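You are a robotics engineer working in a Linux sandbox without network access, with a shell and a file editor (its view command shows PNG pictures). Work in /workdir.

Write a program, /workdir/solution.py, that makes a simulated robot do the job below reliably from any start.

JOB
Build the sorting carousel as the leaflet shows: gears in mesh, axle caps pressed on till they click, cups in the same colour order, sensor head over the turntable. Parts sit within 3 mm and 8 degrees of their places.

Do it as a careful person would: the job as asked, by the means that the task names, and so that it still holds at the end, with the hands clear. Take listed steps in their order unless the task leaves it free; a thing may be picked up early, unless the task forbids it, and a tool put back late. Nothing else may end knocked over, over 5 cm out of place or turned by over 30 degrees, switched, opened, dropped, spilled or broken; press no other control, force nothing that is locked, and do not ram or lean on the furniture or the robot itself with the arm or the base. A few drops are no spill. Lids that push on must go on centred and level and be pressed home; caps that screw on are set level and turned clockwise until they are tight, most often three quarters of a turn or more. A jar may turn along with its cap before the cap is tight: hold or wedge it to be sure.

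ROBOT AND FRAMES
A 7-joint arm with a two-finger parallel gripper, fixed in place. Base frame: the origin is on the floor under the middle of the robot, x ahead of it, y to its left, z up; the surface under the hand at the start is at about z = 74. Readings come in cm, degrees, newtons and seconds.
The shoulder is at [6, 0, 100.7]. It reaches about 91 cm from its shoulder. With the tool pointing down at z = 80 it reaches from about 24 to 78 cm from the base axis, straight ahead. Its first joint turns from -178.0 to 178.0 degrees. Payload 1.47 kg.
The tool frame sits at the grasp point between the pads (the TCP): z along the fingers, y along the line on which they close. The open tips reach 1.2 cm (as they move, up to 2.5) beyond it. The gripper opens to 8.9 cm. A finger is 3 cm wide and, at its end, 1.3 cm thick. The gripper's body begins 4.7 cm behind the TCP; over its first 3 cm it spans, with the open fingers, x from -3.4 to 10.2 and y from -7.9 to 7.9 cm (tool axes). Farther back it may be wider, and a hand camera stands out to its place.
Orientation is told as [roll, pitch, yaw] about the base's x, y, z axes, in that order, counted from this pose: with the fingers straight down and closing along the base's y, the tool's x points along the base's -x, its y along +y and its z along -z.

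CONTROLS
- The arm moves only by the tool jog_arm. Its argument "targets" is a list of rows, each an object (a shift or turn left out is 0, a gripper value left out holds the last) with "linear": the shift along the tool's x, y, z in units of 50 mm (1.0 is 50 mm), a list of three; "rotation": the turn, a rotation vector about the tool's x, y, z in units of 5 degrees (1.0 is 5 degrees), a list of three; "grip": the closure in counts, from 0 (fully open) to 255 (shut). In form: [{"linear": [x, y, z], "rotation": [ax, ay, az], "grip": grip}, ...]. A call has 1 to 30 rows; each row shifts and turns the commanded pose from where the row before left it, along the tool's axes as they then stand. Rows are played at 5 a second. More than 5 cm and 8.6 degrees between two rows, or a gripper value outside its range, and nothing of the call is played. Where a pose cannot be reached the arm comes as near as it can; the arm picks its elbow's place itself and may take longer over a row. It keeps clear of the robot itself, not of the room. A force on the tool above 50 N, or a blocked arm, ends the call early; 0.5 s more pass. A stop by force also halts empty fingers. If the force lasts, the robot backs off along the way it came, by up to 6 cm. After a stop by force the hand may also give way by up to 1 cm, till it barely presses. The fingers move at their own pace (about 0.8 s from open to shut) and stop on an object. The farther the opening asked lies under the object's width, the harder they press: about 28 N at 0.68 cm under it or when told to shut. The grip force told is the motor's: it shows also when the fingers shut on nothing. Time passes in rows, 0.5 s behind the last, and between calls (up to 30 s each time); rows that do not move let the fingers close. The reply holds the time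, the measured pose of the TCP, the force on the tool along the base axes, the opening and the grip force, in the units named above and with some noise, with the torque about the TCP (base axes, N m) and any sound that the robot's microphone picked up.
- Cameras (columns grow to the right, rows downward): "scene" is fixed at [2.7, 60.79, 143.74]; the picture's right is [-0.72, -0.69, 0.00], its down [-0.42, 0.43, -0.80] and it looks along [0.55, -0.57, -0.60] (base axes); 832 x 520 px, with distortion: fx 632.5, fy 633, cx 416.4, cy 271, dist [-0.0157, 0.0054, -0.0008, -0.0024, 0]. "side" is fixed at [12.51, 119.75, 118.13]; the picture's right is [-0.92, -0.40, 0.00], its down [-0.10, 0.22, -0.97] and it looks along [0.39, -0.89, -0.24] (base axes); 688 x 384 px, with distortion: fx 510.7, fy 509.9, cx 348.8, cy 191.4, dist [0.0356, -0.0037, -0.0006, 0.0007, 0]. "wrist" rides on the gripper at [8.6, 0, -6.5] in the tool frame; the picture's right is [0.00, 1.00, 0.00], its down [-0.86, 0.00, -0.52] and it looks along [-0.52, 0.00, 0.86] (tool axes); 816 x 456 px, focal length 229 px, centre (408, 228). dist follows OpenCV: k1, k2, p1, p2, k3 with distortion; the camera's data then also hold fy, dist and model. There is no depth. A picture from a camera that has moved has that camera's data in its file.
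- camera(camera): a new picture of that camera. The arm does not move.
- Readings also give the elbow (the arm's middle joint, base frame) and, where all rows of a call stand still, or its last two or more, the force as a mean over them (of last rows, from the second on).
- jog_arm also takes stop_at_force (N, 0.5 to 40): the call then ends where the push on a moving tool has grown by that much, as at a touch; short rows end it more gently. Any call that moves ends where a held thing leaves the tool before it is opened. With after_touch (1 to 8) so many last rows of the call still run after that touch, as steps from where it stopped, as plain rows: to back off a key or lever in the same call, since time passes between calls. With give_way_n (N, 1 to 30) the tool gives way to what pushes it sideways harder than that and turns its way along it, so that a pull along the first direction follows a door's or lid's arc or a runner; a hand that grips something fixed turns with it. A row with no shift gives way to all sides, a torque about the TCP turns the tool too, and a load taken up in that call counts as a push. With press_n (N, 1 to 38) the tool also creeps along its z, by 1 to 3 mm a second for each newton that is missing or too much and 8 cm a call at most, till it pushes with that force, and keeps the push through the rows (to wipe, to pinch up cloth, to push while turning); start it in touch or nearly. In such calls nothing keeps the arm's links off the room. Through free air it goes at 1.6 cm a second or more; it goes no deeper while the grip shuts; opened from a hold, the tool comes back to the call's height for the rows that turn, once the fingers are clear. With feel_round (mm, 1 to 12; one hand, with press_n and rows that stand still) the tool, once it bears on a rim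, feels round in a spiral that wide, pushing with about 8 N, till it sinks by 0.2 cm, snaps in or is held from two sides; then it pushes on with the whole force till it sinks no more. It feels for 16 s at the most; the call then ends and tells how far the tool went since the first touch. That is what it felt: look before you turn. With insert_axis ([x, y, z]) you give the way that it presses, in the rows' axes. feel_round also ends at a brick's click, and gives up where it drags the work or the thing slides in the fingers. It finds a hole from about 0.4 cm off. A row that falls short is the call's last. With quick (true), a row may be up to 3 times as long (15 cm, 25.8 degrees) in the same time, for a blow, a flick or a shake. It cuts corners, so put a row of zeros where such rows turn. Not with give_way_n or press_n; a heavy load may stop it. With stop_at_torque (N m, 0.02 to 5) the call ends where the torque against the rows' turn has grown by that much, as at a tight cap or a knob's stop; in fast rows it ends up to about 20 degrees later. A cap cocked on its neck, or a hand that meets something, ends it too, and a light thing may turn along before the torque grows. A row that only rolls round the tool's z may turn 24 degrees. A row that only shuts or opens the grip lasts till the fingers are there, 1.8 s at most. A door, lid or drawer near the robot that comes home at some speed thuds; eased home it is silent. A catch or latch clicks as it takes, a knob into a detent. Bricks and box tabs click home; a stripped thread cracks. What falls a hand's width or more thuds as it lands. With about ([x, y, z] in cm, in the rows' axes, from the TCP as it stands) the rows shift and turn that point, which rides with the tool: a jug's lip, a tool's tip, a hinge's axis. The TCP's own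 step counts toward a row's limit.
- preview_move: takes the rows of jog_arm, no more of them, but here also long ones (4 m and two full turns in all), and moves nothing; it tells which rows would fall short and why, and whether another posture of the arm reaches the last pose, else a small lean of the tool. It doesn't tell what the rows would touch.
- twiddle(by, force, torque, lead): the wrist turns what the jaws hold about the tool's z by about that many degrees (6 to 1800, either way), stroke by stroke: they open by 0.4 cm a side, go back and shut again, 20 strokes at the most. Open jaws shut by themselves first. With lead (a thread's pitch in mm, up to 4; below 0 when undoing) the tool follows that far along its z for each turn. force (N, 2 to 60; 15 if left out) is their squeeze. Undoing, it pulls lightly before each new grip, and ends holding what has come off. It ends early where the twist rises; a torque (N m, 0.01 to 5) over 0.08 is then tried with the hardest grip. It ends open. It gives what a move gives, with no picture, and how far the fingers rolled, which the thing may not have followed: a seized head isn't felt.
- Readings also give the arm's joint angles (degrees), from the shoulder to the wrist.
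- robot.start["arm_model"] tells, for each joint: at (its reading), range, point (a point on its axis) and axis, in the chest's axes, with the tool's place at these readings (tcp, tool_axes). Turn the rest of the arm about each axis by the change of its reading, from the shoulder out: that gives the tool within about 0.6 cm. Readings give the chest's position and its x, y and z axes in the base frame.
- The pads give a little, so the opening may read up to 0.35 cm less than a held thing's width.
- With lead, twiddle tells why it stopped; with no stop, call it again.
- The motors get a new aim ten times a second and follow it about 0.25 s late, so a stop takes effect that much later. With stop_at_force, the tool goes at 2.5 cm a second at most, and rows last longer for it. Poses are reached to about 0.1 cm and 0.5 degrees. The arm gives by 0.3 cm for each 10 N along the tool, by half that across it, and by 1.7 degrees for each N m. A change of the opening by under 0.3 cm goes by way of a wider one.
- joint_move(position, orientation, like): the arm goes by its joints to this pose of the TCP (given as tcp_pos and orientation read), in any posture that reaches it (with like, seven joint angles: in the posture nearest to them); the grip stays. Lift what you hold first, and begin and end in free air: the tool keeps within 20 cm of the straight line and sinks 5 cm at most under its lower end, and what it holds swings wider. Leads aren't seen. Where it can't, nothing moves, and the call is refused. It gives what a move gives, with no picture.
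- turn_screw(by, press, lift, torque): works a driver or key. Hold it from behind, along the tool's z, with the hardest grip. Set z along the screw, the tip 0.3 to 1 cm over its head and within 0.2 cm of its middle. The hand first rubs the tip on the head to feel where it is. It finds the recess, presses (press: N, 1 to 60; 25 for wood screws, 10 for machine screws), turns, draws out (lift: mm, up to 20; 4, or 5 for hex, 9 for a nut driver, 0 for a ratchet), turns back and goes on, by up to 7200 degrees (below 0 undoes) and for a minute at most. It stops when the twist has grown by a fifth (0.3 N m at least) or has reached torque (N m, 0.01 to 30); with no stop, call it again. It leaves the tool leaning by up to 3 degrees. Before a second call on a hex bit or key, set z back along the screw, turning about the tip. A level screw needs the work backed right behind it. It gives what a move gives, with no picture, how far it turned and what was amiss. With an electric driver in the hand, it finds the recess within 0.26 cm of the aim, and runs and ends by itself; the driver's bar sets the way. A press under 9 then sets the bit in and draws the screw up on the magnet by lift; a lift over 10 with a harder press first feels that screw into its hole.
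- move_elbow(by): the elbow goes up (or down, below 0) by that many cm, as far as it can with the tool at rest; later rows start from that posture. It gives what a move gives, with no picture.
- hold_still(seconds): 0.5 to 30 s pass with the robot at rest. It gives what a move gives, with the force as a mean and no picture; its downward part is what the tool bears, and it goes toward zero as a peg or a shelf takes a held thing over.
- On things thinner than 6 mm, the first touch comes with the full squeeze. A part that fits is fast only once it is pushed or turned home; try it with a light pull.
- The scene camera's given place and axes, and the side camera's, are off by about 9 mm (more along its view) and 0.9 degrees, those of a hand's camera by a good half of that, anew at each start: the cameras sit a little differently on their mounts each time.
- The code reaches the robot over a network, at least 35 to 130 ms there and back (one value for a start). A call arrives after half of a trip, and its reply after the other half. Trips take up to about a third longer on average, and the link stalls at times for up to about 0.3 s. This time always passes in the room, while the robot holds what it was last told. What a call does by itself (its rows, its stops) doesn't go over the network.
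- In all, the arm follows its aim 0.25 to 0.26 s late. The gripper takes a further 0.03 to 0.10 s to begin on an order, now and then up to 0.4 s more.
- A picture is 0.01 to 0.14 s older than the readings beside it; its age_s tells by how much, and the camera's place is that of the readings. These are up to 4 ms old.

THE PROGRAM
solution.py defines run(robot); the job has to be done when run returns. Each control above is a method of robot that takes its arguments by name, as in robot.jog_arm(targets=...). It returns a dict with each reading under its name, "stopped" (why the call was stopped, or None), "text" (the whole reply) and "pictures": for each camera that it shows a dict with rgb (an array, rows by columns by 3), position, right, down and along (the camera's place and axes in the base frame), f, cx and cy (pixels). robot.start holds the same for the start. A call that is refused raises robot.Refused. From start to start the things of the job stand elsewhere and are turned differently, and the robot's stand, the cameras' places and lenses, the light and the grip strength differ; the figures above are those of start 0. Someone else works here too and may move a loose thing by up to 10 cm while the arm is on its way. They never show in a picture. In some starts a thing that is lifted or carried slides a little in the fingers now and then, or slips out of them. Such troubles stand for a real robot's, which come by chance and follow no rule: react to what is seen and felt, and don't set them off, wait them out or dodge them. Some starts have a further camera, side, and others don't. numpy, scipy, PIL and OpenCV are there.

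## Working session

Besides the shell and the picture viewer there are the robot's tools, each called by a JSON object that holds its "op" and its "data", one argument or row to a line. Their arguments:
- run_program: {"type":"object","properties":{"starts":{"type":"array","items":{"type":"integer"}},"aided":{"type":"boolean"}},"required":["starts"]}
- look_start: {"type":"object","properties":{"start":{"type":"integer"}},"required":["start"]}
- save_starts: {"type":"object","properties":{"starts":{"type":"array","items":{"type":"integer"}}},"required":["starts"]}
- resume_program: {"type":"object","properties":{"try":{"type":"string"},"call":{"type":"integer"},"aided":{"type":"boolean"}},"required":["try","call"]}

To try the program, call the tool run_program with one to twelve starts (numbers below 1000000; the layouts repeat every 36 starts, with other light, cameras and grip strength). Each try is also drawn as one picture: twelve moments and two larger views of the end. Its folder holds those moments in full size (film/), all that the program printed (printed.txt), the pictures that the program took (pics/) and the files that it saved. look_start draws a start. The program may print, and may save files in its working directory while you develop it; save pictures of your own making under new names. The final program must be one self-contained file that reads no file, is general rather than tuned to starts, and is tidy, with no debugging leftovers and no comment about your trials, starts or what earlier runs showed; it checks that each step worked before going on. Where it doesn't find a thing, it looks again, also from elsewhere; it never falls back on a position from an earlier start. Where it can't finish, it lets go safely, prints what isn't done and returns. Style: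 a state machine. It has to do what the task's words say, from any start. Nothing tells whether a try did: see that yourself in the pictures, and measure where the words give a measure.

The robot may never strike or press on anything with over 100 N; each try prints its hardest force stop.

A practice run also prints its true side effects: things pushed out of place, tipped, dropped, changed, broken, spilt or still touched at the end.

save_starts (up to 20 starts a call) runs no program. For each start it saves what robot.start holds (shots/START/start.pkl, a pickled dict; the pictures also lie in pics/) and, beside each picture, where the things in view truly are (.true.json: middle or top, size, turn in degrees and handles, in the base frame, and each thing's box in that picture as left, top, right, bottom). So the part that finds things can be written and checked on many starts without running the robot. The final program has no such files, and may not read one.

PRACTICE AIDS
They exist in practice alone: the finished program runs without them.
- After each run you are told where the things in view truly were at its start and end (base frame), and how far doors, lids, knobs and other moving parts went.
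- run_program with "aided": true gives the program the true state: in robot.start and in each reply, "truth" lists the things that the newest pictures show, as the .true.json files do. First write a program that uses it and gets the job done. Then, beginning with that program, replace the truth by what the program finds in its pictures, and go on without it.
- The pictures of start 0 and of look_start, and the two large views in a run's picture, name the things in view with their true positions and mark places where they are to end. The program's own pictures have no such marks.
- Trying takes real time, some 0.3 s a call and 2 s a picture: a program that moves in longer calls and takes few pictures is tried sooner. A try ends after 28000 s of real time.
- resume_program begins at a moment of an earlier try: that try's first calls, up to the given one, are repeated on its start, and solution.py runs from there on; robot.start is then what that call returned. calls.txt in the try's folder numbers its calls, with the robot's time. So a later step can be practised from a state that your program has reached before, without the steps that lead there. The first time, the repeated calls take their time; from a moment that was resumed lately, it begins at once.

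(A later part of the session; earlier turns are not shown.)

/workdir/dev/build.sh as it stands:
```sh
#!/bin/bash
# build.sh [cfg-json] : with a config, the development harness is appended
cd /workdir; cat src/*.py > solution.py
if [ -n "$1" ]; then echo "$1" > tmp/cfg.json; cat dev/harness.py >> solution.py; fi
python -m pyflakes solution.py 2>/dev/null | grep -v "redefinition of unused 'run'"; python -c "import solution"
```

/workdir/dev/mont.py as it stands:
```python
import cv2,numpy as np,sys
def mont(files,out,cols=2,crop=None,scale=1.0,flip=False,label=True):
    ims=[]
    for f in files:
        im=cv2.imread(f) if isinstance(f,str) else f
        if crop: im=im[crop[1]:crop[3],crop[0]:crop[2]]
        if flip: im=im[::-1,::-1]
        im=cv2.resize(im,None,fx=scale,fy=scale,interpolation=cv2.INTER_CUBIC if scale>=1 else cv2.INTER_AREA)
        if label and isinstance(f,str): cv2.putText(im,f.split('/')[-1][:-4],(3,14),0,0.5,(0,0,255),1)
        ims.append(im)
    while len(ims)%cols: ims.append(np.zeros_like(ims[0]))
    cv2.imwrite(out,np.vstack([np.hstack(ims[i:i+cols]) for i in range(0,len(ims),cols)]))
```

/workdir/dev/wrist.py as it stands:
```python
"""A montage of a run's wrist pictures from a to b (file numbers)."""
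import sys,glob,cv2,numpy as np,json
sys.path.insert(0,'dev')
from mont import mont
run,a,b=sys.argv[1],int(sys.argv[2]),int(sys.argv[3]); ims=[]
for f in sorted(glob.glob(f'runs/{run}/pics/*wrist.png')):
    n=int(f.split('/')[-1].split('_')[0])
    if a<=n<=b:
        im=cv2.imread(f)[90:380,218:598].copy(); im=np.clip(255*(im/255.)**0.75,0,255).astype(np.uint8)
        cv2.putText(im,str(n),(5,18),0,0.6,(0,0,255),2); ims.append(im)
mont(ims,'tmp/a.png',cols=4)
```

View /workdir/tmp/a.png

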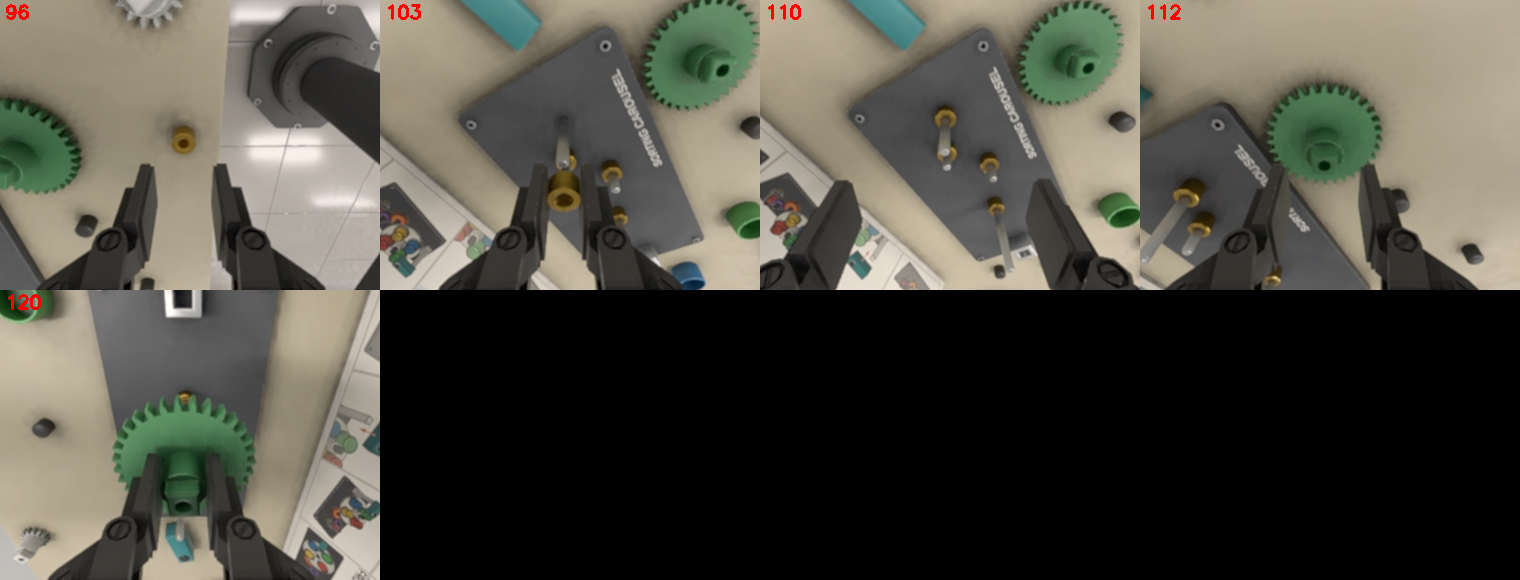

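```bash
cd /workdir; python dev/wrist.py 034_start86 127 160 2>&1 | tail -3; sed -n 128,146p runs/034_start86/log.txt | cut -c1-200; sed -n 171,190p runs/034_start86/log.txt | cut -c1-200; grep -n "def fit_seated" -A32 src/*.py; grep -n "def fit_turn" -A22 src/*.py
```

```text
check [bush for the pinion] ->87 cpu 0.2 match [0.86, 0.85, 0.55] n=150 [-0.    0.    0.06  0.01 -0.06  0.  ]
next_step [large gear] ->87 cpu 0.0 
inspect [large gear] ->87 cpu 0.0 
choose [large gear] ->87 cpu 0.0 
    #88 jog_ 9  t 211.9 [58.85, -13.62, 81.74] err [ 0.14  0.13 -0.05] F [-0.5, 0.6, 0.1] o 3.94 j37 -11.9 96.9 1.1s 
    #89 camera off [ 0.05  0.03 -0.02] 1.1s
approach [large gear] ->89 cpu 4.7 [ 58.81 -13.72  75.9 ] yaw 63.8 sure 0.75 cost 0.13 lean 0 twist 102
    #90 jog_ 3  t 217.3 [58.76, -13.69, 81.67] err [-0.05  0.03 -0.02] F [-0.2, -0.5, 0.0] o 3.94 j37 -12.0 96.8 1.4s 
    #91 jog_ 10 {'stop_at_force': 8} t 219.8 [58.78, -13.76, 77.88] err [-0.03 -0.04  0.09] F [0.2, -0.4, -0.5] o 3.94 j37 -11.3 95.8 0.9s 
    #92 jog_ 2  t 220.8 [58.78, -13.74, 77.77] err [-0.03 -0.02 -0.02] F [0.1, -0.6, -0.4] o 3.94 j37 -11.3 95.8 0.8s 
    #93 jog_ 1  t 221.9 [58.78, -13.74, 77.78] err [-0.01 -0.01 -0.  ] F [0.4, 0.4, 0.4] o 2.51 j37 -11.3 95.8 0.7s mean force: [-0.02, 0.23, 0.11]
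pick [large gear] ->93 cpu 0.0 
    #94 jog_ 30  t 229.4 [68.9, -4.11, 88.29] err [-0.   -0.25 -0.09] F [-0.2, -0.3, -0.5] o 2.51 j37 18.6 -51.7 3.7s 
    #95 jog_ 7  t 231.3 [71.02, -1.79, 88.29] err [ 0.03  0.03 -0.09] F [0.4, 0.4, -0.1] o 2.51 j37 24.1 -82.3 1.3s 
    #96 camera off [-0.01 -0.06 -0.01] 1.1s
carry [large gear] ->96 cpu 3.8 cost 0.00 drop 0 twist -92 still 0.37 n=545 [ 0.02 -0.01  0.07 -0.19 -0.53] slid 0.70 [-0.01 -0.02  0.05  0.88]
    #97 jog_ 4  t 235.7 [70.94, -1.81, 87.5] err [-0.05  0.01 -0.03] F [-0.6, -0.8, -0.8] o 2.51 j37 24.0 -82.1 1.9s 
    #98 jog_ 27 {'stop_at_force': 7} t 241.9 [71.01, -1.79, 80.32] err [0.04 0.02 0.31] F [0.1, -0.1, 0.7] o 2.51 j37 22.3 -81.0 3.6s stopped in row 27: the force on the tool changed by as much as was
insert [large gear] ->98 cpu 0.0 gap 0.14
    #116 camera off [-0.    0.02  0.01] 1.3s
    #117 jog_ 19  t 286.9 [71.03, -2.11, 87.05] err [ 0.02 -0.02 -0.05] F [0.1, -0.9, -0.2] o 8.87 j37 -16.2 121.4 1.4s 
    #118 camera off [0.08 0.03 0.01] 1.2s
examine [large gear] ->118 cpu 45.1 sure 0.82 at [-3.58 -0.    4.38] askew 0 low 2.46
next_step [medium gear] ->118 cpu 0.0 
    #119 jog_ 21  t 321.7 [66.02, -1.74, 87.02] err [ 0.03 -0.03 -0.08] F [-0.3, 1.3, 0.3] o 8.87 j37 7.7 2.9 9.4s 
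    #120 camera off [-0.05  0.02 -0.02] 1.4s
inspect [medium gear] ->120 cpu 0.8 match 0.84
choose [medium gear] ->120 cpu 0.0 
    #121 jog_ 18  t 328.3 [73.04, -38.93, 82.22] err [-0.03  0.12  0.11] F [0.2, 0.5, 0.2] o 6.79 j37 -2.5 2.6 1.8s 
    #122 camera off [-0.05  0.06 -0.02] 1.1s
approach [medium gear] ->122 cpu 5.9 [ 75.85 -40.82  74.5 ] yaw 12.4 sure 0.97 cost 3.20 lean 30 twist 2
    #123 jog_ 5  t 334.1 [75.59, -40.69, 80.67] err [-0.07  0.01  0.01] F [0.9, 0.4, 0.4] o 6.79 j37 -2.4 2.9 2.3s 
    #124 jog_ 10 {'stop_at_force': 8} t 336.7 [75.67, -40.83, 76.81] err [ 0.01 -0.13  0.05] F [0.2, -0.1, -1.0] o 6.79 j37 -2.0 2.2 1.0s 
    #125 jog_ 3  t 338.0 [75.67, -40.78, 76.81] err [ 0.01 -0.08  0.05] F [0.2, 0.2, -0.5] o 6.79 j37 -2.0 2.2 0.7s 
    #126 jog_ 1  t 339.7 [75.67, -40.74, 76.82] err [0.01 0.   0.02] F [0.6, 0.2, 0.6] o 5.45 j37 -2.7 3.0 1.1s mean force: [-0.05, -0.13, 0.11]
pick [medium gear] ->126 cpu 0.0 
    #127 jog_ 30  t 347.0 [69.09, -8.75, 85.41] err [ 0.03 -0.02  0.04] F [0.0, -0.4, -0.4] o 5.45 j37 40.0 -101.1 3.7s 
    #128 jog_ 2  t 348.0 [69.0, -8.19, 85.09] err [ 0.04  0.05 -0.04] F [0.8, -0.3, -0.1] o 5.45 j37 40.4 -102.6 0.7s 
    #129 camera off [-0.02 -0.06 -0.01] 1.1s
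src/35_find.py:323:def fit_seated(view, step, seat, height, others):
src/35_find.py-324-    """Fits a part that is on its guide, about this high above its seat."""
src/35_find.py-325-    spreads = (step.play, step.play, 0.15, 0.2 + 12 * step.play, 0.2 + 25 * step.play, 4 if step.kind.period else 0.01)
src/35_find.py-326-
src/35_find.py-327-    def fit(droop):
src/35_find.py-328-        def model(n):
src/35_find.py-329-            return seat @ Pose(turn((n[3], n[4] + droop, n[5])), n[:3] + height * UP), None
src/35_find.py-330-
src/35_find.py-331-        return fit_edges([view], step.kind.shape, model, np.zeros(6), spreads, (4, 3, 3, 2, 2, 1.5, 1.5), others)
src/35_find.py-332-
src/35_find.py-333-    return max((fit(droop) for droop in step.droop), key=lambda fit: fit.match)
src/35_find.py-334-
src/35_find.py-335-
src/35_find.py-336-def pinch_point(opening):
src/35_find.py-337-    return np.array([0, 0, tip_reach(opening) - 0.5])
src/35_find.py-338-
src/35_find.py-339-
src/35_find.py-340-def refit_held(view, kind, held, opening, slide):
src/35_find.py-341-    """Fits a part between the fingers, expected within slide cm of held, a pose in the tool's frame.
src/35_find.py-342-
src/35_find.py-343-    The part can slide along the pads and swing about the line on which they close; a gear can also spin a little.
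src/35_find.py-344-    """
src/35_find.py-345-    def model(n):
src/35_find.py-346-        own = held @ standing(0, 0, 0, n[4])
src/35_find.py-347-        return view.tool @ own.turned((0, n[3], 0), pinch_point(opening)).moved(n[:3]), None
src/35_find.py-348-
src/35_find.py-349-    spreads = (slide, 0.05, slide, 10 * slide, 2 if kind.pitch else 0.01)
src/35_find.py-350-    return fit_edges([view], kind.shape, model, np.zeros(5), spreads)
src/35_find.py-351-
src/35_find.py-352-
src/35_find.py-353-def fit_held(view, kind, held, opening):
src/35_find.py-354-    """The fit of a held part where it was, and the likeliest fit anywhere between the fingers."""
src/35_find.py-355-    def likelihood(fit):
src/35_find.py:312:def fit_turn(view, part, others):
src/35_find.py-313-    """Fits the turn of a part that sits on its axle."""
src/35_find.py-314-    kind, period = part.kind, part.kind.pitch or part.kind.period
src/35_find.py-315-    turned = spun(part.pose, kind.shape, np.arange(-period / 2, period / 2, 2))
src/35_find.py-316-    fit = max((fit_edges([view], kind.shape, on_level(start), np.zeros(3), (0.1, 0.1, 30), others=others)
src/35_find.py-317-               for start in (part.pose, best_start(view, kind.shape, turned, 0, others))), key=lambda fit: fit.match)
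src/35_find.py-318-    if kind.pitch:
src/35_find.py-319-        fit.pose = turned_to_square(view, kind, fit.pose, others)
src/35_find.py-320-    return fit
src/35_find.py-321-
src/35_find.py-322-
src/35_find.py-323-def fit_seated(view, step, seat, height, others):
src/35_find.py-324-    """Fits a part that is on its guide, about this high above its seat."""
src/35_find.py-325-    spreads = (step.play, step.play, 0.15, 0.2 + 12 * step.play, 0.2 + 25 * step.play, 4 if step.kind.period else 0.01)
src/35_find.py-326-
src/35_find.py-327-    def fit(droop):
src/35_find.py-328-        def model(n):
src/35_find.py-329-            return seat @ Pose(turn((n[3], n[4] + droop, n[5])), n[:3] + height * UP), None
src/35_find.py-330-
src/35_find.py-331-        return fit_edges([view], step.kind.shape, model, np.zeros(6), spreads, (4, 3, 3, 2, 2, 1.5, 1.5), others)
src/35_find.py-332-
src/35_find.py-333-    return max((fit(droop) for droop in step.droop), key=lambda fit: fit.match)
src/35_find.py-334-
```

View /workdir/tmp/a.png

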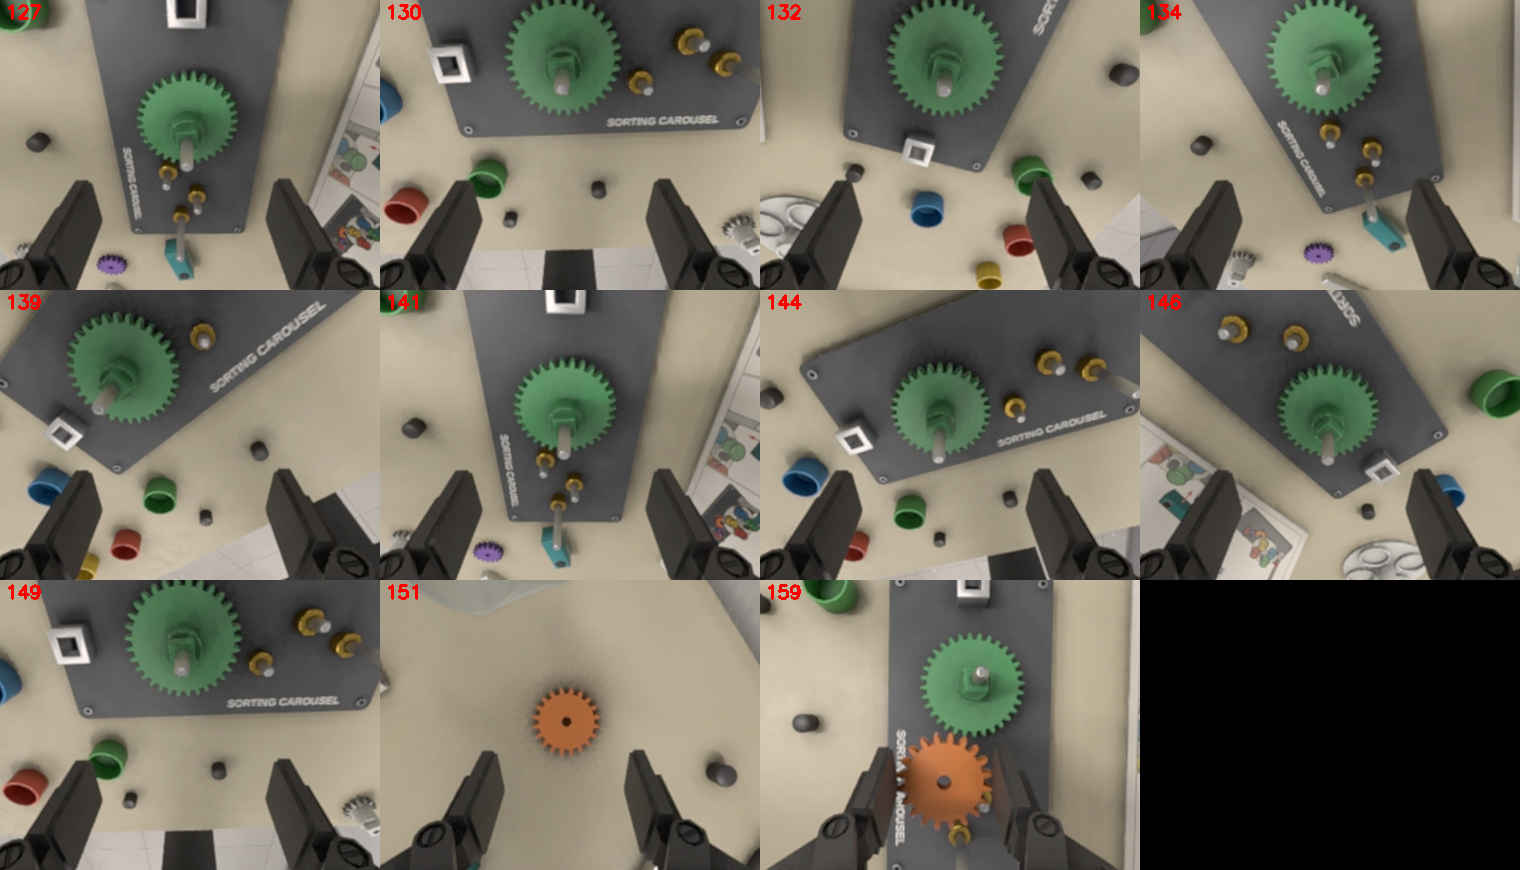

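```bash
cd /workdir; dev/build.sh; awk 'length>120' solution.py | wc -l; python -c "import solution; print('ok')"; python -m pyflakes solution.py 2>&1 | head; wc -l solution.py; grep -nE "open\(|pickle|imwrite|truth|np\.save|json" solution.py; md5sum solution.py
```

```text
0
ok
python3.13: No module named pyflakes
2067 solution.py
4ac0aadbababa02f018d7864368d3413  solution.py
```

{"op": "run_program", "data": {
  "starts": [64,66,67,68,69,70,71,95,96,97,98,99]
}}

```text
start 64: the program ran to its end; ended at 1074 s after 456 calls; force stops 0; side effects: none; picture: runs/035_start64/film.png
truly, at the start (base frame, cm): large gear middle [69.7, -28.6, 75.9], turned -74.0 degrees; medium gear middle [58.1, -43.9, 74.5], turned -101.0 degrees; small gear middle [66.3, -40.4, 74.5], turned 78.0 degrees; pinion middle [69.2, -50.5, 75.9], turned 150.0 degrees; brass bush middle [48.8, -23.1, 74.7], turned -49.0 degrees; brass bush middle [44.8, -17.2, 74.7], turned -118.0 degrees; brass bush middle [47.6, -9.1, 74.7], turned 21.0 degrees; brass bush middle [41.5, -24.3, 74.7], turned -119.0 degrees; turntable middle [74.7, 29.3, 75.5], turned 46.0 degrees; red sorting cup middle [59.5, 27.6, 75.2], turned -80.0 degrees; green sorting cup middle [57.9, 19.8, 75.2], turned -127.0 degrees; blue sorting cup middle [49.2, 11.3, 75.2], turned -48.0 degrees; yellow sorting cup middle [44.5, 2.6, 75.2], turned 60.0 degrees; crank handle middle [58.7, -24.9, 75.8], turned -157.0 degrees; square mast middle [49.8, -31.0, 74.7], turned 20.0 degrees; sensor head middle [57.7, -34.4, 75.2], turned -72.0 degrees
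truly, at the end (base frame, cm): large gear middle [66.0, -1.8, 78.3], turned 179.0 degrees; medium gear middle [64.0, -8.1, 76.9], turned -163.0 degrees; small gear middle [67.0, -11.4, 76.9], turned 39.0 degrees; pinion middle [65.2, -14.7, 78.3], turned 178.0 degrees; brass bush middle [66.0, -1.8, 75.7], turned 59.0 degrees; brass bush middle [67.0, -11.4, 75.7], turned -162.0 degrees; brass bush middle [64.0, -8.0, 75.7], turned -45.0 degrees; brass bush middle [65.2, -14.7, 75.7], turned -120.0 degrees; turntable middle [66.0, -1.8, 80.8], turned 1.0 degrees; red sorting cup middle [69.2, -4.8, 81.0], turned -160.0 degrees; green sorting cup middle [69.0, 1.2, 81.0], turned -96.0 degrees; blue sorting cup middle [63.0, 1.1, 81.0], turned -107.0 degrees; yellow sorting cup middle [63.0, -5.0, 81.0], turned 65.0 degrees; crank handle middle [63.8, -14.7, 81.1], turned 178.0 degrees; square mast middle [66.0, 6.6, 80.1], turned 180.0 degrees; sensor head middle [66.0, 4.3, 84.5], turned -90.0 degrees
large gear: the arm did not get there (stopped in row 13: the held thing left the tool; the commanded pose is now the measured one)
crank: the arm did not get there (stopped in row 11: the held thing left the tool; the commanded pose is now the measured one)
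mast: the arm did not get there (None)
The carousel is built.

start 66: the program ran to its end; ended at 881 s after 392 calls; force stops 0; side effects: none; picture: runs/035_start66/film.png
truly, at the start (base frame, cm): large gear middle [60.4, -18.4, 75.9], turned 145.0 degrees; medium gear middle [48.8, 4.3, 74.5], turned 158.0 degrees; small gear middle [40.3, -27.1, 74.5], turned -70.0 degrees; pinion middle [59.9, -39.1, 75.9], turned -156.0 degrees; brass bush middle [37.9, 22.9, 74.7], turned -19.0 degrees; brass bush middle [38.5, -2.9, 74.7], turned -171.0 degrees; brass bush middle [51.6, -12.5, 74.7], turned -28.0 degrees; brass bush middle [53.0, -27.5, 74.7], turned -21.0 degrees; turntable middle [63.5, 35.2, 75.5], turned -34.0 degrees; red sorting cup middle [43.7, -3.9, 75.2], turned 87.0 degrees; green sorting cup middle [49.3, 20.5, 75.2], turned -39.0 degrees; blue sorting cup middle [47.4, 46.0, 75.2], turned 0.0 degrees; yellow sorting cup middle [42.9, 38.7, 75.2], turned -103.0 degrees; crank handle middle [50.4, -20.7, 75.8], turned 122.0 degrees; square mast middle [42.8, -14.4, 74.7], turned -11.0 degrees; sensor head middle [52.5, -40.4, 75.2], turned 109.0 degrees
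truly, at the end (base frame, cm): large gear middle [61.0, 8.2, 78.3], turned 0.0 degrees; medium gear middle [59.0, 2.0, 76.9], turned 71.0 degrees; small gear middle [62.0, -1.4, 76.9], turned -96.0 degrees; pinion middle [60.2, -4.7, 78.3], turned 179.0 degrees; brass bush middle [62.0, -1.4, 75.7], turned -62.0 degrees; brass bush middle [59.0, 2.0, 75.7], turned 106.0 degrees; brass bush middle [61.0, 8.2, 75.7], turned 56.0 degrees; brass bush middle [60.3, -4.7, 75.7], turned 11.0 degrees; turntable middle [61.0, 8.2, 80.8], turned -91.0 degrees; red sorting cup middle [64.1, 5.0, 81.0], turned 10.0 degrees; green sorting cup middle [64.2, 11.2, 81.0], turned -11.0 degrees; blue sorting cup middle [58.1, 11.3, 81.0], turned -44.0 degrees; yellow sorting cup middle [58.0, 5.2, 81.0], turned -104.0 degrees; crank handle middle [58.9, -4.8, 81.1], turned 180.0 degrees; square mast middle [61.0, 16.6, 80.1], turned 180.0 degrees; sensor head middle [61.0, 14.3, 84.5], turned -90.0 degrees
cap for the pinion: the arm did not get there (stopped in row 22: the held thing left the tool; the commanded pose is now the measured one)
The carousel is built.

start 67: the program ran to its end; ended at 866 s after 374 calls; force stops 0; side effects: none; picture: runs/035_start67/film.png
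truly, at the start (base frame, cm): large gear middle [74.9, -11.2, 75.9], turned 30.0 degrees; medium gear middle [68.4, -26.4, 74.5], turned 43.0 degrees; small gear middle [62.3, -15.3, 74.5], turned -78.0 degrees; pinion middle [79.2, -32.2, 75.9], turned -158.0 degrees; brass bush middle [56.8, 34.9, 74.7], turned -136.0 degrees; brass bush middle [77.9, -20.8, 74.7], turned 128.0 degrees; brass bush middle [45.9, 14.6, 74.7], turned 92.0 degrees; brass bush middle [53.0, 6.5, 74.7], turned 19.0 degrees; turntable middle [73.8, 41.7, 75.5], turned 25.0 degrees; red sorting cup middle [58.3, 26.7, 75.2], turned 107.0 degrees; green sorting cup middle [57.4, 17.1, 75.2], turned 151.0 degrees; blue sorting cup middle [53.4, 40.7, 75.2], turned 34.0 degrees; yellow sorting cup middle [60.5, 41.4, 75.2], turned -18.0 degrees; crank handle middle [55.3, -12.6, 75.8], turned 74.0 degrees; square mast middle [48.4, -14.5, 74.7], turned -5.0 degrees; sensor head middle [57.5, -2.3, 75.2], turned -154.0 degrees
truly, at the end (base frame, cm): large gear middle [71.0, 13.2, 78.3], turned -91.0 degrees; medium gear middle [69.0, 6.9, 76.9], turned -38.0 degrees; small gear middle [72.0, 3.6, 76.9], turned -117.0 degrees; pinion middle [70.3, 0.3, 78.3], turned 0.0 degrees; brass bush middle [69.0, 6.9, 75.7], turned 150.0 degrees; brass bush middle [72.0, 3.6, 75.7], turned 54.0 degrees; brass bush middle [70.2, 0.3, 75.7], turned 65.0 degrees; brass bush middle [71.0, 13.2, 75.7], turned -51.0 degrees; turntable middle [71.0, 13.2, 80.8], turned 0.0 degrees; red sorting cup middle [74.1, 10.2, 81.0], turned -179.0 degrees; green sorting cup middle [74.1, 16.2, 81.0], turned 180.0 degrees; blue sorting cup middle [68.0, 16.2, 81.0], turned -55.0 degrees; yellow sorting cup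 middle [68.0, 10.1, 81.0], turned -4.0 degrees; crank handle middle [68.8, 0.3, 81.1], turned 180.0 degrees; square mast middle [71.0, 21.7, 80.1], turned 0.0 degrees; sensor head middle [71.0, 19.3, 84.5], turned -90.0 degrees
cap for the medium gear: nothing of the right width is between the fingers
The carousel is built.

start 68: the program ran to its end; ended at 884 s after 374 calls; force stops 0; side effects: none; picture: runs/035_start68/film.png
truly, at the start (base frame, cm): large gear middle [67.6, -23.6, 75.9], turned -55.0 degrees; medium gear middle [60.3, -44.3, 74.5], turned 72.0 degrees; small gear middle [71.8, -36.5, 74.5], turned 18.0 degrees; pinion middle [76.7, -10.0, 75.9], turned -105.0 degrees; brass bush middle [54.5, 13.6, 74.7], turned 104.0 degrees; brass bush middle [54.4, -16.0, 74.7], turned 162.0 degrees; brass bush middle [43.9, -1.3, 74.7], turned 24.0 degrees; brass bush middle [48.7, -5.6, 74.7], turned -47.0 degrees; turntable middle [74.5, 32.7, 75.5], turned 42.0 degrees; red sorting cup middle [59.5, 38.1, 75.2], turned 165.0 degrees; green sorting cup middle [55.8, 3.0, 75.2], turned -161.0 degrees; blue sorting cup middle [49.8, 39.6, 75.2], turned 39.0 degrees; yellow sorting cup middle [44.7, 19.3, 75.2], turned -34.0 degrees; crank handle middle [53.9, -31.2, 75.8], turned 27.0 degrees; square mast middle [43.2, -25.2, 74.7], turned 2.0 degrees; sensor head middle [49.5, -38.6, 75.2], turned -160.0 degrees
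truly, at the end (base frame, cm): large gear middle [66.0, 3.2, 78.3], turned -180.0 degrees; medium gear middle [64.0, -3.1, 76.9], turned -21.0 degrees; small gear middle [67.0, -6.4, 76.9], turned -3.0 degrees; pinion middle [65.3, -9.7, 78.3], turned -3.0 degrees; brass bush middle [66.0, 3.2, 75.7], turned 170.0 degrees; brass bush middle [64.0, -3.0, 75.7], turned 93.0 degrees; brass bush middle [65.2, -9.7, 75.7], turned -51.0 degrees; brass bush middle [67.0, -6.4, 75.7], turned -53.0 degrees; turntable middle [66.0, 3.2, 80.8], turned 1.0 degrees; red sorting cup middle [69.1, 0.2, 81.0], turned 69.0 degrees; green sorting cup middle [69.0, 6.3, 81.0], turned -99.0 degrees; blue sorting cup middle [62.9, 6.1, 81.0], turned -20.0 degrees; yellow sorting cup middle [63.0, 0.0, 81.0], turned -169.0 degrees; crank handle middle [63.8, -9.7, 81.1], turned 177.0 degrees; square mast middle [66.0, 11.6, 80.1], turned 180.0 degrees; sensor head middle [66.0, 9.3, 84.5], turned -90.0 degrees
bush for the large gear: the arm did not get there (stopped in row 8: the held thing left the tool; the commanded pose is now the measured one)
large gear: the arm did not get there (stopped in row 8: the held thing left the tool; the commanded pose is now the measured one)
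The carousel is built.

start 69: the program ran to its end; ended at 1099 s after 472 calls; force stops 0; side effects: none; picture: runs/035_start69/film.png
truly, at the start (base frame, cm): large gear middle [56.5, -37.3, 75.9], turned -1.0 degrees; medium gear middle [68.8, -43.0, 74.5], turned 8.0 degrees; small gear middle [56.8, -54.3, 74.5], turned 124.0 degrees; pinion middle [50.1, -28.0, 75.9], turned 178.0 degrees; brass bush middle [49.5, 3.5, 74.7], turned 87.0 degrees; brass bush middle [47.4, -14.3, 74.7], turned -68.0 degrees; brass bush middle [74.9, -7.6, 74.7], turned 69.0 degrees; brass bush middle [47.4, -18.3, 74.7], turned 71.0 degrees; turntable middle [63.3, 21.1, 75.5], turned 158.0 degrees; red sorting cup middle [39.9, 7.2, 75.2], turned -103.0 degrees; green sorting cup middle [38.1, -13.1, 75.2], turned -105.0 degrees; blue sorting cup middle [46.2, 25.1, 75.2], turned 17.0 degrees; yellow sorting cup middle [41.6, 17.1, 75.2], turned 38.0 degrees; crank handle middle [42.3, -23.0, 75.8], turned 69.0 degrees; square mast middle [41.2, -33.0, 74.7], turned 36.0 degrees; sensor head middle [47.0, -47.8, 75.2], turned -84.0 degrees
truly, at the end (base frame, cm): large gear middle [61.0, -6.8, 78.3], turned 90.0 degrees; medium gear middle [59.0, -13.0, 76.9], turned 123.0 degrees; small gear middle [62.0, -16.4, 76.9], turned 85.0 degrees; pinion middle [60.2, -19.7, 78.3], turned -1.0 degrees; brass bush middle [61.0, -6.8, 75.7], turned 24.0 degrees; brass bush middle [62.0, -16.4, 75.7], turned -86.0 degrees; brass bush middle [60.2, -19.7, 75.7], turned -13.0 degrees; brass bush middle [59.0, -13.0, 75.7], turned 105.0 degrees; turntable middle [61.0, -6.8, 80.8], turned 179.0 degrees; red sorting cup middle [63.9, -9.9, 81.0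], turned 166.0 degrees; green sorting cup middle [64.1, -3.9, 81.0], turned 165.0 degrees; blue sorting cup middle [58.1, -3.8, 81.0], turned -58.0 degrees; yellow sorting cup middle [57.9, -9.7, 81.0], turned 51.0 degrees; crank handle middle [58.8, -19.7, 81.1], turned -180.0 degrees; square mast middle [61.0, 1.6, 80.1], turned 180.0 degrees; sensor head middle [61.0, -0.7, 84.5], turned -90.0 degrees
mast: the arm did not get there (None)
mast: the part is not clear to see
The carousel is built.

start 70: the program ran to its end; ended at 951 s after 389 calls; force stops 0; side effects: none; picture: runs/035_start70/film.png
truly, at the start (base frame, cm): large gear middle [68.4, -18.2, 75.9], turned 143.0 degrees; medium gear middle [63.0, -40.7, 74.5], turned 96.0 degrees; small gear middle [52.4, -32.6, 74.5], turned 9.0 degrees; pinion middle [49.6, -13.9, 75.9], turned -176.0 degrees; brass bush middle [44.1, -8.2, 74.7], turned 94.0 degrees; brass bush middle [75.5, -4.1, 74.7], turned 69.0 degrees; brass bush middle [53.4, 10.0, 74.7], turned -14.0 degrees; brass bush middle [49.4, 3.6, 74.7], turned -100.0 degrees; turntable middle [68.9, 34.3, 75.5], turned -75.0 degrees; red sorting cup middle [45.2, 34.5, 75.2], turned -98.0 degrees; green sorting cup middle [55.4, 35.6, 75.2], turned 5.0 degrees; blue sorting cup middle [43.3, 13.7, 75.2], turned 164.0 degrees; yellow sorting cup middle [51.3, 16.9, 75.2], turned 59.0 degrees; crank handle middle [58.9, -26.6, 75.8], turned -79.0 degrees; square mast middle [43.8, -21.0, 74.7], turned 8.0 degrees; sensor head middle [46.9, -2.2, 75.2], turned -152.0 degrees
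truly, at the end (base frame, cm): large gear middle [66.0, 8.2, 78.3], turned 2.0 degrees; medium gear middle [64.0, 2.0, 76.9], turned -77.0 degrees; small gear middle [67.0, -1.4, 76.9], turned -26.0 degrees; pinion middle [65.3, -4.7, 78.3], turned -1.0 degrees; brass bush middle [65.2, -4.7, 75.7], turned 91.0 degrees; brass bush middle [64.0, 2.0, 75.7], turned -62.0 degrees; brass bush middle [66.0, 8.2, 75.7], turned 128.0 degrees; brass bush middle [67.0, -1.4, 75.7], turned -96.0 degrees; turntable middle [66.0, 8.2, 80.8], turned -178.0 degrees; red sorting cup middle [69.2, 5.2, 81.0], turned 173.0 degrees; green sorting cup middle [69.0, 11.3, 81.0], turned 36.0 degrees; blue sorting cup middle [63.0, 11.1, 81.0], turned 105.0 degrees; yellow sorting cup middle [63.1, 5.1, 81.0], turned 90.0 degrees; crank handle middle [63.8, -4.8, 81.1], turned 179.0 degrees; square mast middle [66.0, 16.6, 80.1], turned 180.0 degrees; sensor head middle [66.0, 14.3, 84.5], turned -90.0 degrees
bush for the large gear: the part is not clear to see
The carousel is built.

start 71: the program ran to its end; ended at 997 s after 408 calls; force stops 0; side effects: none; picture: runs/035_start71/film.png
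truly, at the start (base frame, cm): large gear middle [62.7, -20.6, 75.9], turned -88.0 degrees; medium gear middle [72.4, -31.1, 74.5], turned -167.0 degrees; small gear middle [62.5, -31.5, 74.5], turned 44.0 degrees; pinion middle [69.8, -44.3, 75.9], turned -27.0 degrees; brass bush middle [47.9, 24.3, 74.7], turned 148.0 degrees; brass bush middle [53.4, -34.5, 74.7], turned -105.0 degrees; brass bush middle [55.7, -2.6, 74.7], turned 163.0 degrees; brass bush middle [51.1, -18.2, 74.7], turned 103.0 degrees; turntable middle [67.9, 29.7, 75.5], turned 169.0 degrees; red sorting cup middle [53.6, 4.6, 75.2], turned 155.0 degrees; green sorting cup middle [44.6, 39.0, 75.2], turned -123.0 degrees; blue sorting cup middle [51.1, 31.6, 75.2], turned 81.0 degrees; yellow sorting cup middle [51.1, 14.7, 75.2], turned 13.0 degrees; crank handle middle [46.9, 0.2, 75.8], turned -1.0 degrees; square mast middle [41.2, -24.4, 74.7], turned 4.0 degrees; sensor head middle [45.0, -8.2, 75.2], turned 157.0 degrees
truly, at the end (base frame, cm): large gear middle [66.0, 3.2, 78.3], turned -90.0 degrees; medium gear middle [64.0, -3.1, 76.9], turned 124.0 degrees; small gear middle [67.0, -6.4, 76.9], turned -5.0 degrees; pinion middle [65.3, -9.7, 78.3], turned 0.0 degrees; brass bush middle [67.0, -6.4, 75.7], turned 157.0 degrees; brass bush middle [65.3, -9.7, 75.7], turned -72.0 degrees; brass bush middle [66.0, 3.2, 75.7], turned 163.0 degrees; brass bush middle [64.0, -3.0, 75.7], turned 22.0 degrees; turntable middle [66.0, 3.2, 80.8], turned 90.0 degrees; red sorting cup middle [69.1, 0.1, 81.0], turned 65.0 degrees; green sorting cup middle [69.1, 6.2, 81.0], turned -92.0 degrees; blue sorting cup middle [63.0, 6.2, 81.0], turned 6.0 degrees; yellow sorting cup middle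 [63.0, 0.2, 81.0], turned 43.0 degrees; crank handle middle [63.8, -9.7, 81.1], turned 180.0 degrees; square mast middle [66.0, 11.6, 80.1], turned 180.0 degrees; sensor head middle [66.0, 9.3, 84.5], turned -90.0 degrees
bush for the medium gear: nothing of the right width is between the fingers
bush for the small gear: the arm did not get there (stopped in row 17: the held thing left the tool; the commanded pose is now the measured one)
crank: the arm did not get there (stopped in row 22: the held thing left the tool; the commanded pose is now the measured one)
The carousel is built.

start 95: the program ran to its end; ended at 915 s after 392 calls; force stops 0; side effects: none; picture: runs/035_start95/film.png
truly, at the start (base frame, cm): large gear middle [47.9, -18.3, 75.9], turned 167.0 degrees; medium gear middle [48.1, -39.4, 74.5], turned 20.0 degrees; small gear middle [60.3, -54.9, 74.5], turned -11.0 degrees; pinion middle [37.0, -16.9, 75.9], turned 80.0 degrees; brass bush middle [54.2, -31.1, 74.7], turned 19.0 degrees; brass bush middle [48.5, -7.9, 74.7], turned -165.0 degrees; brass bush middle [73.2, 2.0, 74.7], turned 23.0 degrees; brass bush middle [46.4, -46.4, 74.7], turned 87.0 degrees; turntable middle [70.8, 19.2, 75.5], turned -14.0 degrees; red sorting cup middle [42.4, 23.9, 75.2], turned -113.0 degrees; green sorting cup middle [35.7, -7.3, 75.2], turned 176.0 degrees; blue sorting cup middle [46.4, 6.6, 75.2], turned 70.0 degrees; yellow sorting cup middle [44.7, -1.2, 75.2], turned -162.0 degrees; crank handle middle [45.1, -31.5, 75.8], turned -98.0 degrees; square mast middle [40.5, -35.3, 74.7], turned 8.0 degrees; sensor head middle [60.6, -30.2, 75.2], turned 91.0 degrees
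truly, at the end (base frame, cm): large gear middle [61.0, -6.8, 78.3], turned 0.0 degrees; medium gear middle [59.0, -13.1, 76.9], turned -39.0 degrees; small gear middle [62.0, -16.4, 76.9], turned -71.0 degrees; pinion middle [60.2, -19.7, 78.3], turned -3.0 degrees; brass bush middle [62.0, -16.4, 75.7], turned 54.0 degrees; brass bush middle [59.0, -13.0, 75.7], turned -152.0 degrees; brass bush middle [61.0, -6.8, 75.7], turned 4.0 degrees; brass bush middle [60.3, -19.7, 75.7], turned 90.0 degrees; turntable middle [61.0, -6.8, 80.8], turned -90.0 degrees; red sorting cup middle [64.1, -9.9, 81.0], turned 157.0 degrees; green sorting cup middle [64.1, -3.9, 81.0], turned 86.0 degrees; blue sorting cup middle [58.0, -3.8, 81.0], turned 10.0 degrees; yellow sorting cup middle [58.0, -9.9, 81.0], turned -117.0 degrees; crank handle middle [58.8, -19.7, 81.1], turned 177.0 degrees; square mast middle [61.0, 1.7, 80.1], turned 180.0 degrees; sensor head middle [61.0, -0.5, 84.5], turned -90.0 degrees
bush for the large gear: nothing of the right width is between the fingers
cap for the medium gear: the part has slid too far in the fingers
mast: the arm did not get there (stopped in row 9: the held thing left the tool; the commanded pose is now the measured one)
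The carousel is built.

start 96: the program ran to its end; ended at 1108 s after 436 calls; force stops 0; side effects: none; picture: runs/035_start96/film.png
truly, at the start (base frame, cm): large gear middle [52.7, -36.2, 75.9], turned 153.0 degrees; medium gear middle [74.7, -40.2, 74.5], turned -57.0 degrees; small gear middle [58.9, -19.6, 74.5], turned 163.0 degrees; pinion middle [70.2, -27.2, 75.9], turned -23.0 degrees; brass bush middle [56.0, -5.9, 74.7], turned 53.0 degrees; brass bush middle [80.9, 4.5, 74.7], turned -143.0 degrees; brass bush middle [58.8, 15.0, 74.7], turned -111.0 degrees; brass bush middle [81.3, 13.3, 74.7], turned -112.0 degrees; turntable middle [65.3, 38.5, 75.5], turned 179.0 degrees; red sorting cup middle [51.6, 11.5, 75.2], turned -119.0 degrees; green sorting cup middle [56.0, 0.3, 75.2], turned -178.0 degrees; blue sorting cup middle [53.2, 33.3, 75.2], turned 65.0 degrees; yellow sorting cup middle [53.1, 45.3, 75.2], turned -177.0 degrees; crank handle middle [76.9, -15.6, 75.8], turned -21.0 degrees; square mast middle [50.2, -23.3, 74.7], turned 0.0 degrees; sensor head middle [51.2, -12.0, 75.2], turned -150.0 degrees
truly, at the end (base frame, cm): large gear middle [71.0, 8.2, 78.3], turned 0.0 degrees; medium gear middle [69.0, 2.0, 76.9], turned 52.0 degrees; small gear middle [72.0, -1.4, 76.9], turned 130.0 degrees; pinion middle [70.3, -4.7, 78.3], turned 0.0 degrees; brass bush middle [70.3, -4.7, 75.7], turned 40.0 degrees; brass bush middle [71.0, 8.2, 75.7], turned -69.0 degrees; brass bush middle [72.0, -1.4, 75.7], turned 125.0 degrees; brass bush middle [69.0, 2.0, 75.7], turned -115.0 degrees; turntable middle [71.0, 8.2, 80.8], turned 91.0 degrees; red sorting cup middle [74.2, 5.2, 81.0], turned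 -148.0 degrees; green sorting cup middle [74.1, 11.3, 81.0], turned -133.0 degrees; blue sorting cup middle [68.0, 11.1, 81.0], turned -20.0 degrees; yellow sorting cup middle [68.1, 5.1, 81.0], turned -147.0 degrees; crank handle middle [68.8, -4.7, 81.1], turned 180.0 degrees; square mast middle [71.0, 16.6, 80.1], turned 0.0 degrees; sensor head middle [71.0, 14.3, 84.5], turned -90.0 degrees
crank: the part is not to be seen on its seat
The carousel is built.

start 97: the program ran to its end; ended at 788 s after 366 calls; force stops 0; side effects: none; picture: runs/035_start97/film.png
truly, at the start (base frame, cm): large gear middle [58.3, 26.2, 75.9], turned -70.0 degrees; medium gear middle [61.9, 14.3, 74.5], turned -54.0 degrees; small gear middle [42.4, 16.2, 74.5], turned -164.0 degrees; pinion middle [55.2, 9.3, 75.9], turned -161.0 degrees; brass bush middle [47.9, 7.3, 74.7], turned 108.0 degrees; brass bush middle [38.9, 20.6, 74.7], turned 38.0 degrees; brass bush middle [24.1, 24.8, 74.7], turned 59.0 degrees; brass bush middle [55.1, -7.3, 74.7], turned 6.0 degrees; turntable middle [23.3, 71.2, 75.5], turned -73.0 degrees; red sorting cup middle [9.0, 47.3, 75.2], turned 139.0 degrees; green sorting cup middle [7.1, 60.9, 75.2], turned 158.0 degrees; blue sorting cup middle [0.4, 43.4, 75.2], turned 143.0 degrees; yellow sorting cup middle [35.5, 57.5, 75.2], turned -131.0 degrees; crank handle middle [21.2, 33.4, 75.8], turned -159.0 degrees; square mast middle [40.9, 4.2, 74.7], turned 49.0 degrees; sensor head middle [64.7, 4.0, 75.2], turned 118.0 degrees
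truly, at the end (base frame, cm): large gear middle [37.3, 41.9, 78.3], turned -44.0 degrees; medium gear middle [40.3, 36.1, 76.9], turned -119.0 degrees; small gear middle [44.8, 35.8, 76.9], turned 153.0 degrees; pinion middle [45.9, 32.2, 78.3], turned 43.0 degrees; brass bush middle [44.8, 35.8, 75.7], turned 136.0 degrees; brass bush middle [37.3, 41.9, 75.7], turned 95.0 degrees; brass bush middle [40.3, 36.1, 75.7], turned -32.0 degrees; brass bush middle [45.9, 32.2, 75.7], turned 85.0 degrees; turntable middle [37.3, 41.9, 80.8], turned -44.0 degrees; red sorting cup middle [41.7, 42.0, 81.0], turned 20.0 degrees; green sorting cup middle [37.3, 46.2, 81.0], turned -170.0 degrees; blue sorting cup middle [33.0, 41.8, 81.0], turned -141.0 degrees; yellow sorting cup middle [37.4, 37.7, 81.0], turned -100.0 degrees; crank handle middle [44.9, 31.3, 81.1], turned -137.0 degrees; square mast middle [31.3, 47.8, 80.1], turned -135.0 degrees; sensor head middle [33.0, 46.2, 84.5], turned -45.0 degrees
The carousel is built.

start 98: the program ran to its end; ended at 917 s after 424 calls; force stops 0; side effects: none; picture: runs/035_start98/film.png
truly, at the start (base frame, cm): large gear middle [72.6, -16.7, 75.9], turned -100.0 degrees; medium gear middle [67.8, -27.8, 74.5], turned 67.0 degrees; small gear middle [56.1, -29.1, 74.5], turned 75.0 degrees; pinion middle [72.5, -40.1, 75.9], turned 41.0 degrees; brass bush middle [47.1, 23.5, 74.7], turned -116.0 degrees; brass bush middle [49.3, -16.4, 74.7], turned -69.0 degrees; brass bush middle [51.2, 13.6, 74.7], turned 71.0 degrees; brass bush middle [77.8, 10.0, 74.7], turned 152.0 degrees; turntable middle [68.5, 37.1, 75.5], turned 54.0 degrees; red sorting cup middle [47.8, 41.7, 75.2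], turned 11.0 degrees; green sorting cup middle [44.1, 13.4, 75.2], turned -57.0 degrees; blue sorting cup middle [44.5, 28.8, 75.2], turned 167.0 degrees; yellow sorting cup middle [54.0, 26.2, 75.2], turned -158.0 degrees; crank handle middle [49.6, 3.0, 75.8], turned 120.0 degrees; square mast middle [43.6, -11.3, 74.7], turned -9.0 degrees; sensor head middle [56.1, -39.5, 75.2], turned -140.0 degrees
truly, at the end (base frame, cm): large gear middle [66.0, 8.2, 78.3], turned 89.0 degrees; medium gear middle [64.0, 2.0, 76.9], turned -2.0 degrees; small gear middle [67.0, -1.4, 76.9], turned 41.0 degrees; pinion middle [65.2, -4.7, 78.3], turned -180.0 degrees; brass bush middle [67.0, -1.4, 75.7], turned -163.0 degrees; brass bush middle [64.0, 2.0, 75.7], turned -21.0 degrees; brass bush middle [65.3, -4.7, 75.7], turned 90.0 degrees; brass bush middle [66.0, 8.2, 75.7], turned 110.0 degrees; turntable middle [66.0, 8.2, 80.8], turned -2.0 degrees; red sorting cup middle [69.0, 5.0, 81.0], turned -80.0 degrees; green sorting cup middle [69.1, 11.1, 81.0], turned -32.0 degrees; blue sorting cup middle [63.1, 11.3, 81.0], turned 94.0 degrees; yellow sorting cup middle [62.9, 5.3, 81.0], turned -144.0 degrees; crank handle middle [63.8, -4.8, 81.1], turned -180.0 degrees; square mast middle [66.0, 16.6, 80.1], turned 180.0 degrees; sensor head middle [66.0, 14.3, 84.5], turned -90.0 degrees
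bush for the large gear: the arm did not get there (stopped in row 8: the held thing left the tool; the commanded pose is now the measured one)
bush for the medium gear: nothing of the right width is between the fingers
The carousel is built.

start 99: the program ran to its end; ended at 1103 s after 471 calls; force stops 0; side effects: none; picture: runs/035_start99/film.png
truly, at the start (base frame, cm): large gear middle [65.0, -13.7, 75.9], turned 147.0 degrees; medium gear middle [67.0, -28.8, 74.5], turned -112.0 degrees; small gear middle [56.1, -25.1, 74.5], turned -178.0 degrees; pinion middle [53.2, -12.6, 75.9], turned -39.0 degrees; brass bush middle [45.4, -18.1, 74.7], turned -50.0 degrees; brass bush middle [47.0, 11.1, 74.7], turned -163.0 degrees; brass bush middle [51.0, 18.0, 74.7], turned -51.0 degrees; brass bush middle [41.5, -31.5, 74.7], turned 119.0 degrees; turntable middle [62.6, 37.3, 75.5], turned -133.0 degrees; red sorting cup middle [46.8, 44.0, 75.2], turned -63.0 degrees; green sorting cup middle [39.0, 22.2, 75.2], turned 16.0 degrees; blue sorting cup middle [49.6, 6.1, 75.2], turned 167.0 degrees; yellow sorting cup middle [48.5, 27.9, 75.2], turned 144.0 degrees; crank handle middle [40.2, -2.1, 75.8], turned 39.0 degrees; square mast middle [40.0, -16.4, 74.7], turned -13.0 degrees; sensor head middle [48.6, -36.3, 75.2], turned 73.0 degrees
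truly, at the end (base frame, cm): large gear middle [61.0, 13.2, 78.3], turned -1.0 degrees; medium gear middle [59.0, 6.9, 76.9], turned 179.0 degrees; small gear middle [62.0, 3.6, 76.9], turned 152.0 degrees; pinion middle [60.2, 0.3, 78.3], turned -1.0 degrees; brass bush middle [62.0, 3.6, 75.7], turned -18.0 degrees; brass bush middle [59.0, 7.0, 75.7], turned 160.0 degrees; brass bush middle [61.0, 13.2, 75.7], turned -108.0 degrees; brass bush middle [60.2, 0.3, 75.7], turned -180.0 degrees; turntable middle [61.0, 13.2, 80.8], turned -90.0 degrees; red sorting cup middle [64.1, 10.1, 81.0], turned -148.0 degrees; green sorting cup middle [64.1, 16.2, 81.0], turned 46.0 degrees; blue sorting cup middle [58.1, 16.2, 81.0], turned 108.0 degrees; yellow sorting cup middle [58.0, 10.2, 81.0], turned 158.0 degrees; crank handle middle [58.8, 0.4, 81.1], turned 179.0 degrees; square mast middle [61.0, 21.6, 80.1], turned 180.0 degrees; sensor head middle [61.0, 19.3, 84.5], turned -90.0 degrees
turntable: the arm did not get there (stopped in row 13: the held thing left the tool; the commanded pose is now the measured one)
sensor head: the arm did not get there (stopped in row 8: the held thing left the tool; the commanded pose is now the measured one)
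The carousel is built.
```

```bash
cd /workdir; cat dev/last.py; python dev/last.py $(cd runs; ls -d 035_*) 2>&1 | tail -3
```

```text
import sys,glob,cv2,numpy as np
sys.path.insert(0,'dev')
from mont import mont
ims=[]
for r in sys.argv[1:]:
    f=sorted(glob.glob(f'runs/{r}/pics/*wrist.png'))[-1]
    im=cv2.imread(f)[30:260,200:580]
    im=np.clip(255*(im/255.)**0.7,0,255).astype(np.uint8)
    im=cv2.resize(im,None,fx=2,fy=2,interpolation=cv2.INTER_CUBIC)
    cv2.putText(im,r,(5,18),0,0.6,(0,0,255),2)
    ims.append(im)
mont(ims,'tmp/a.png',cols=2)
```

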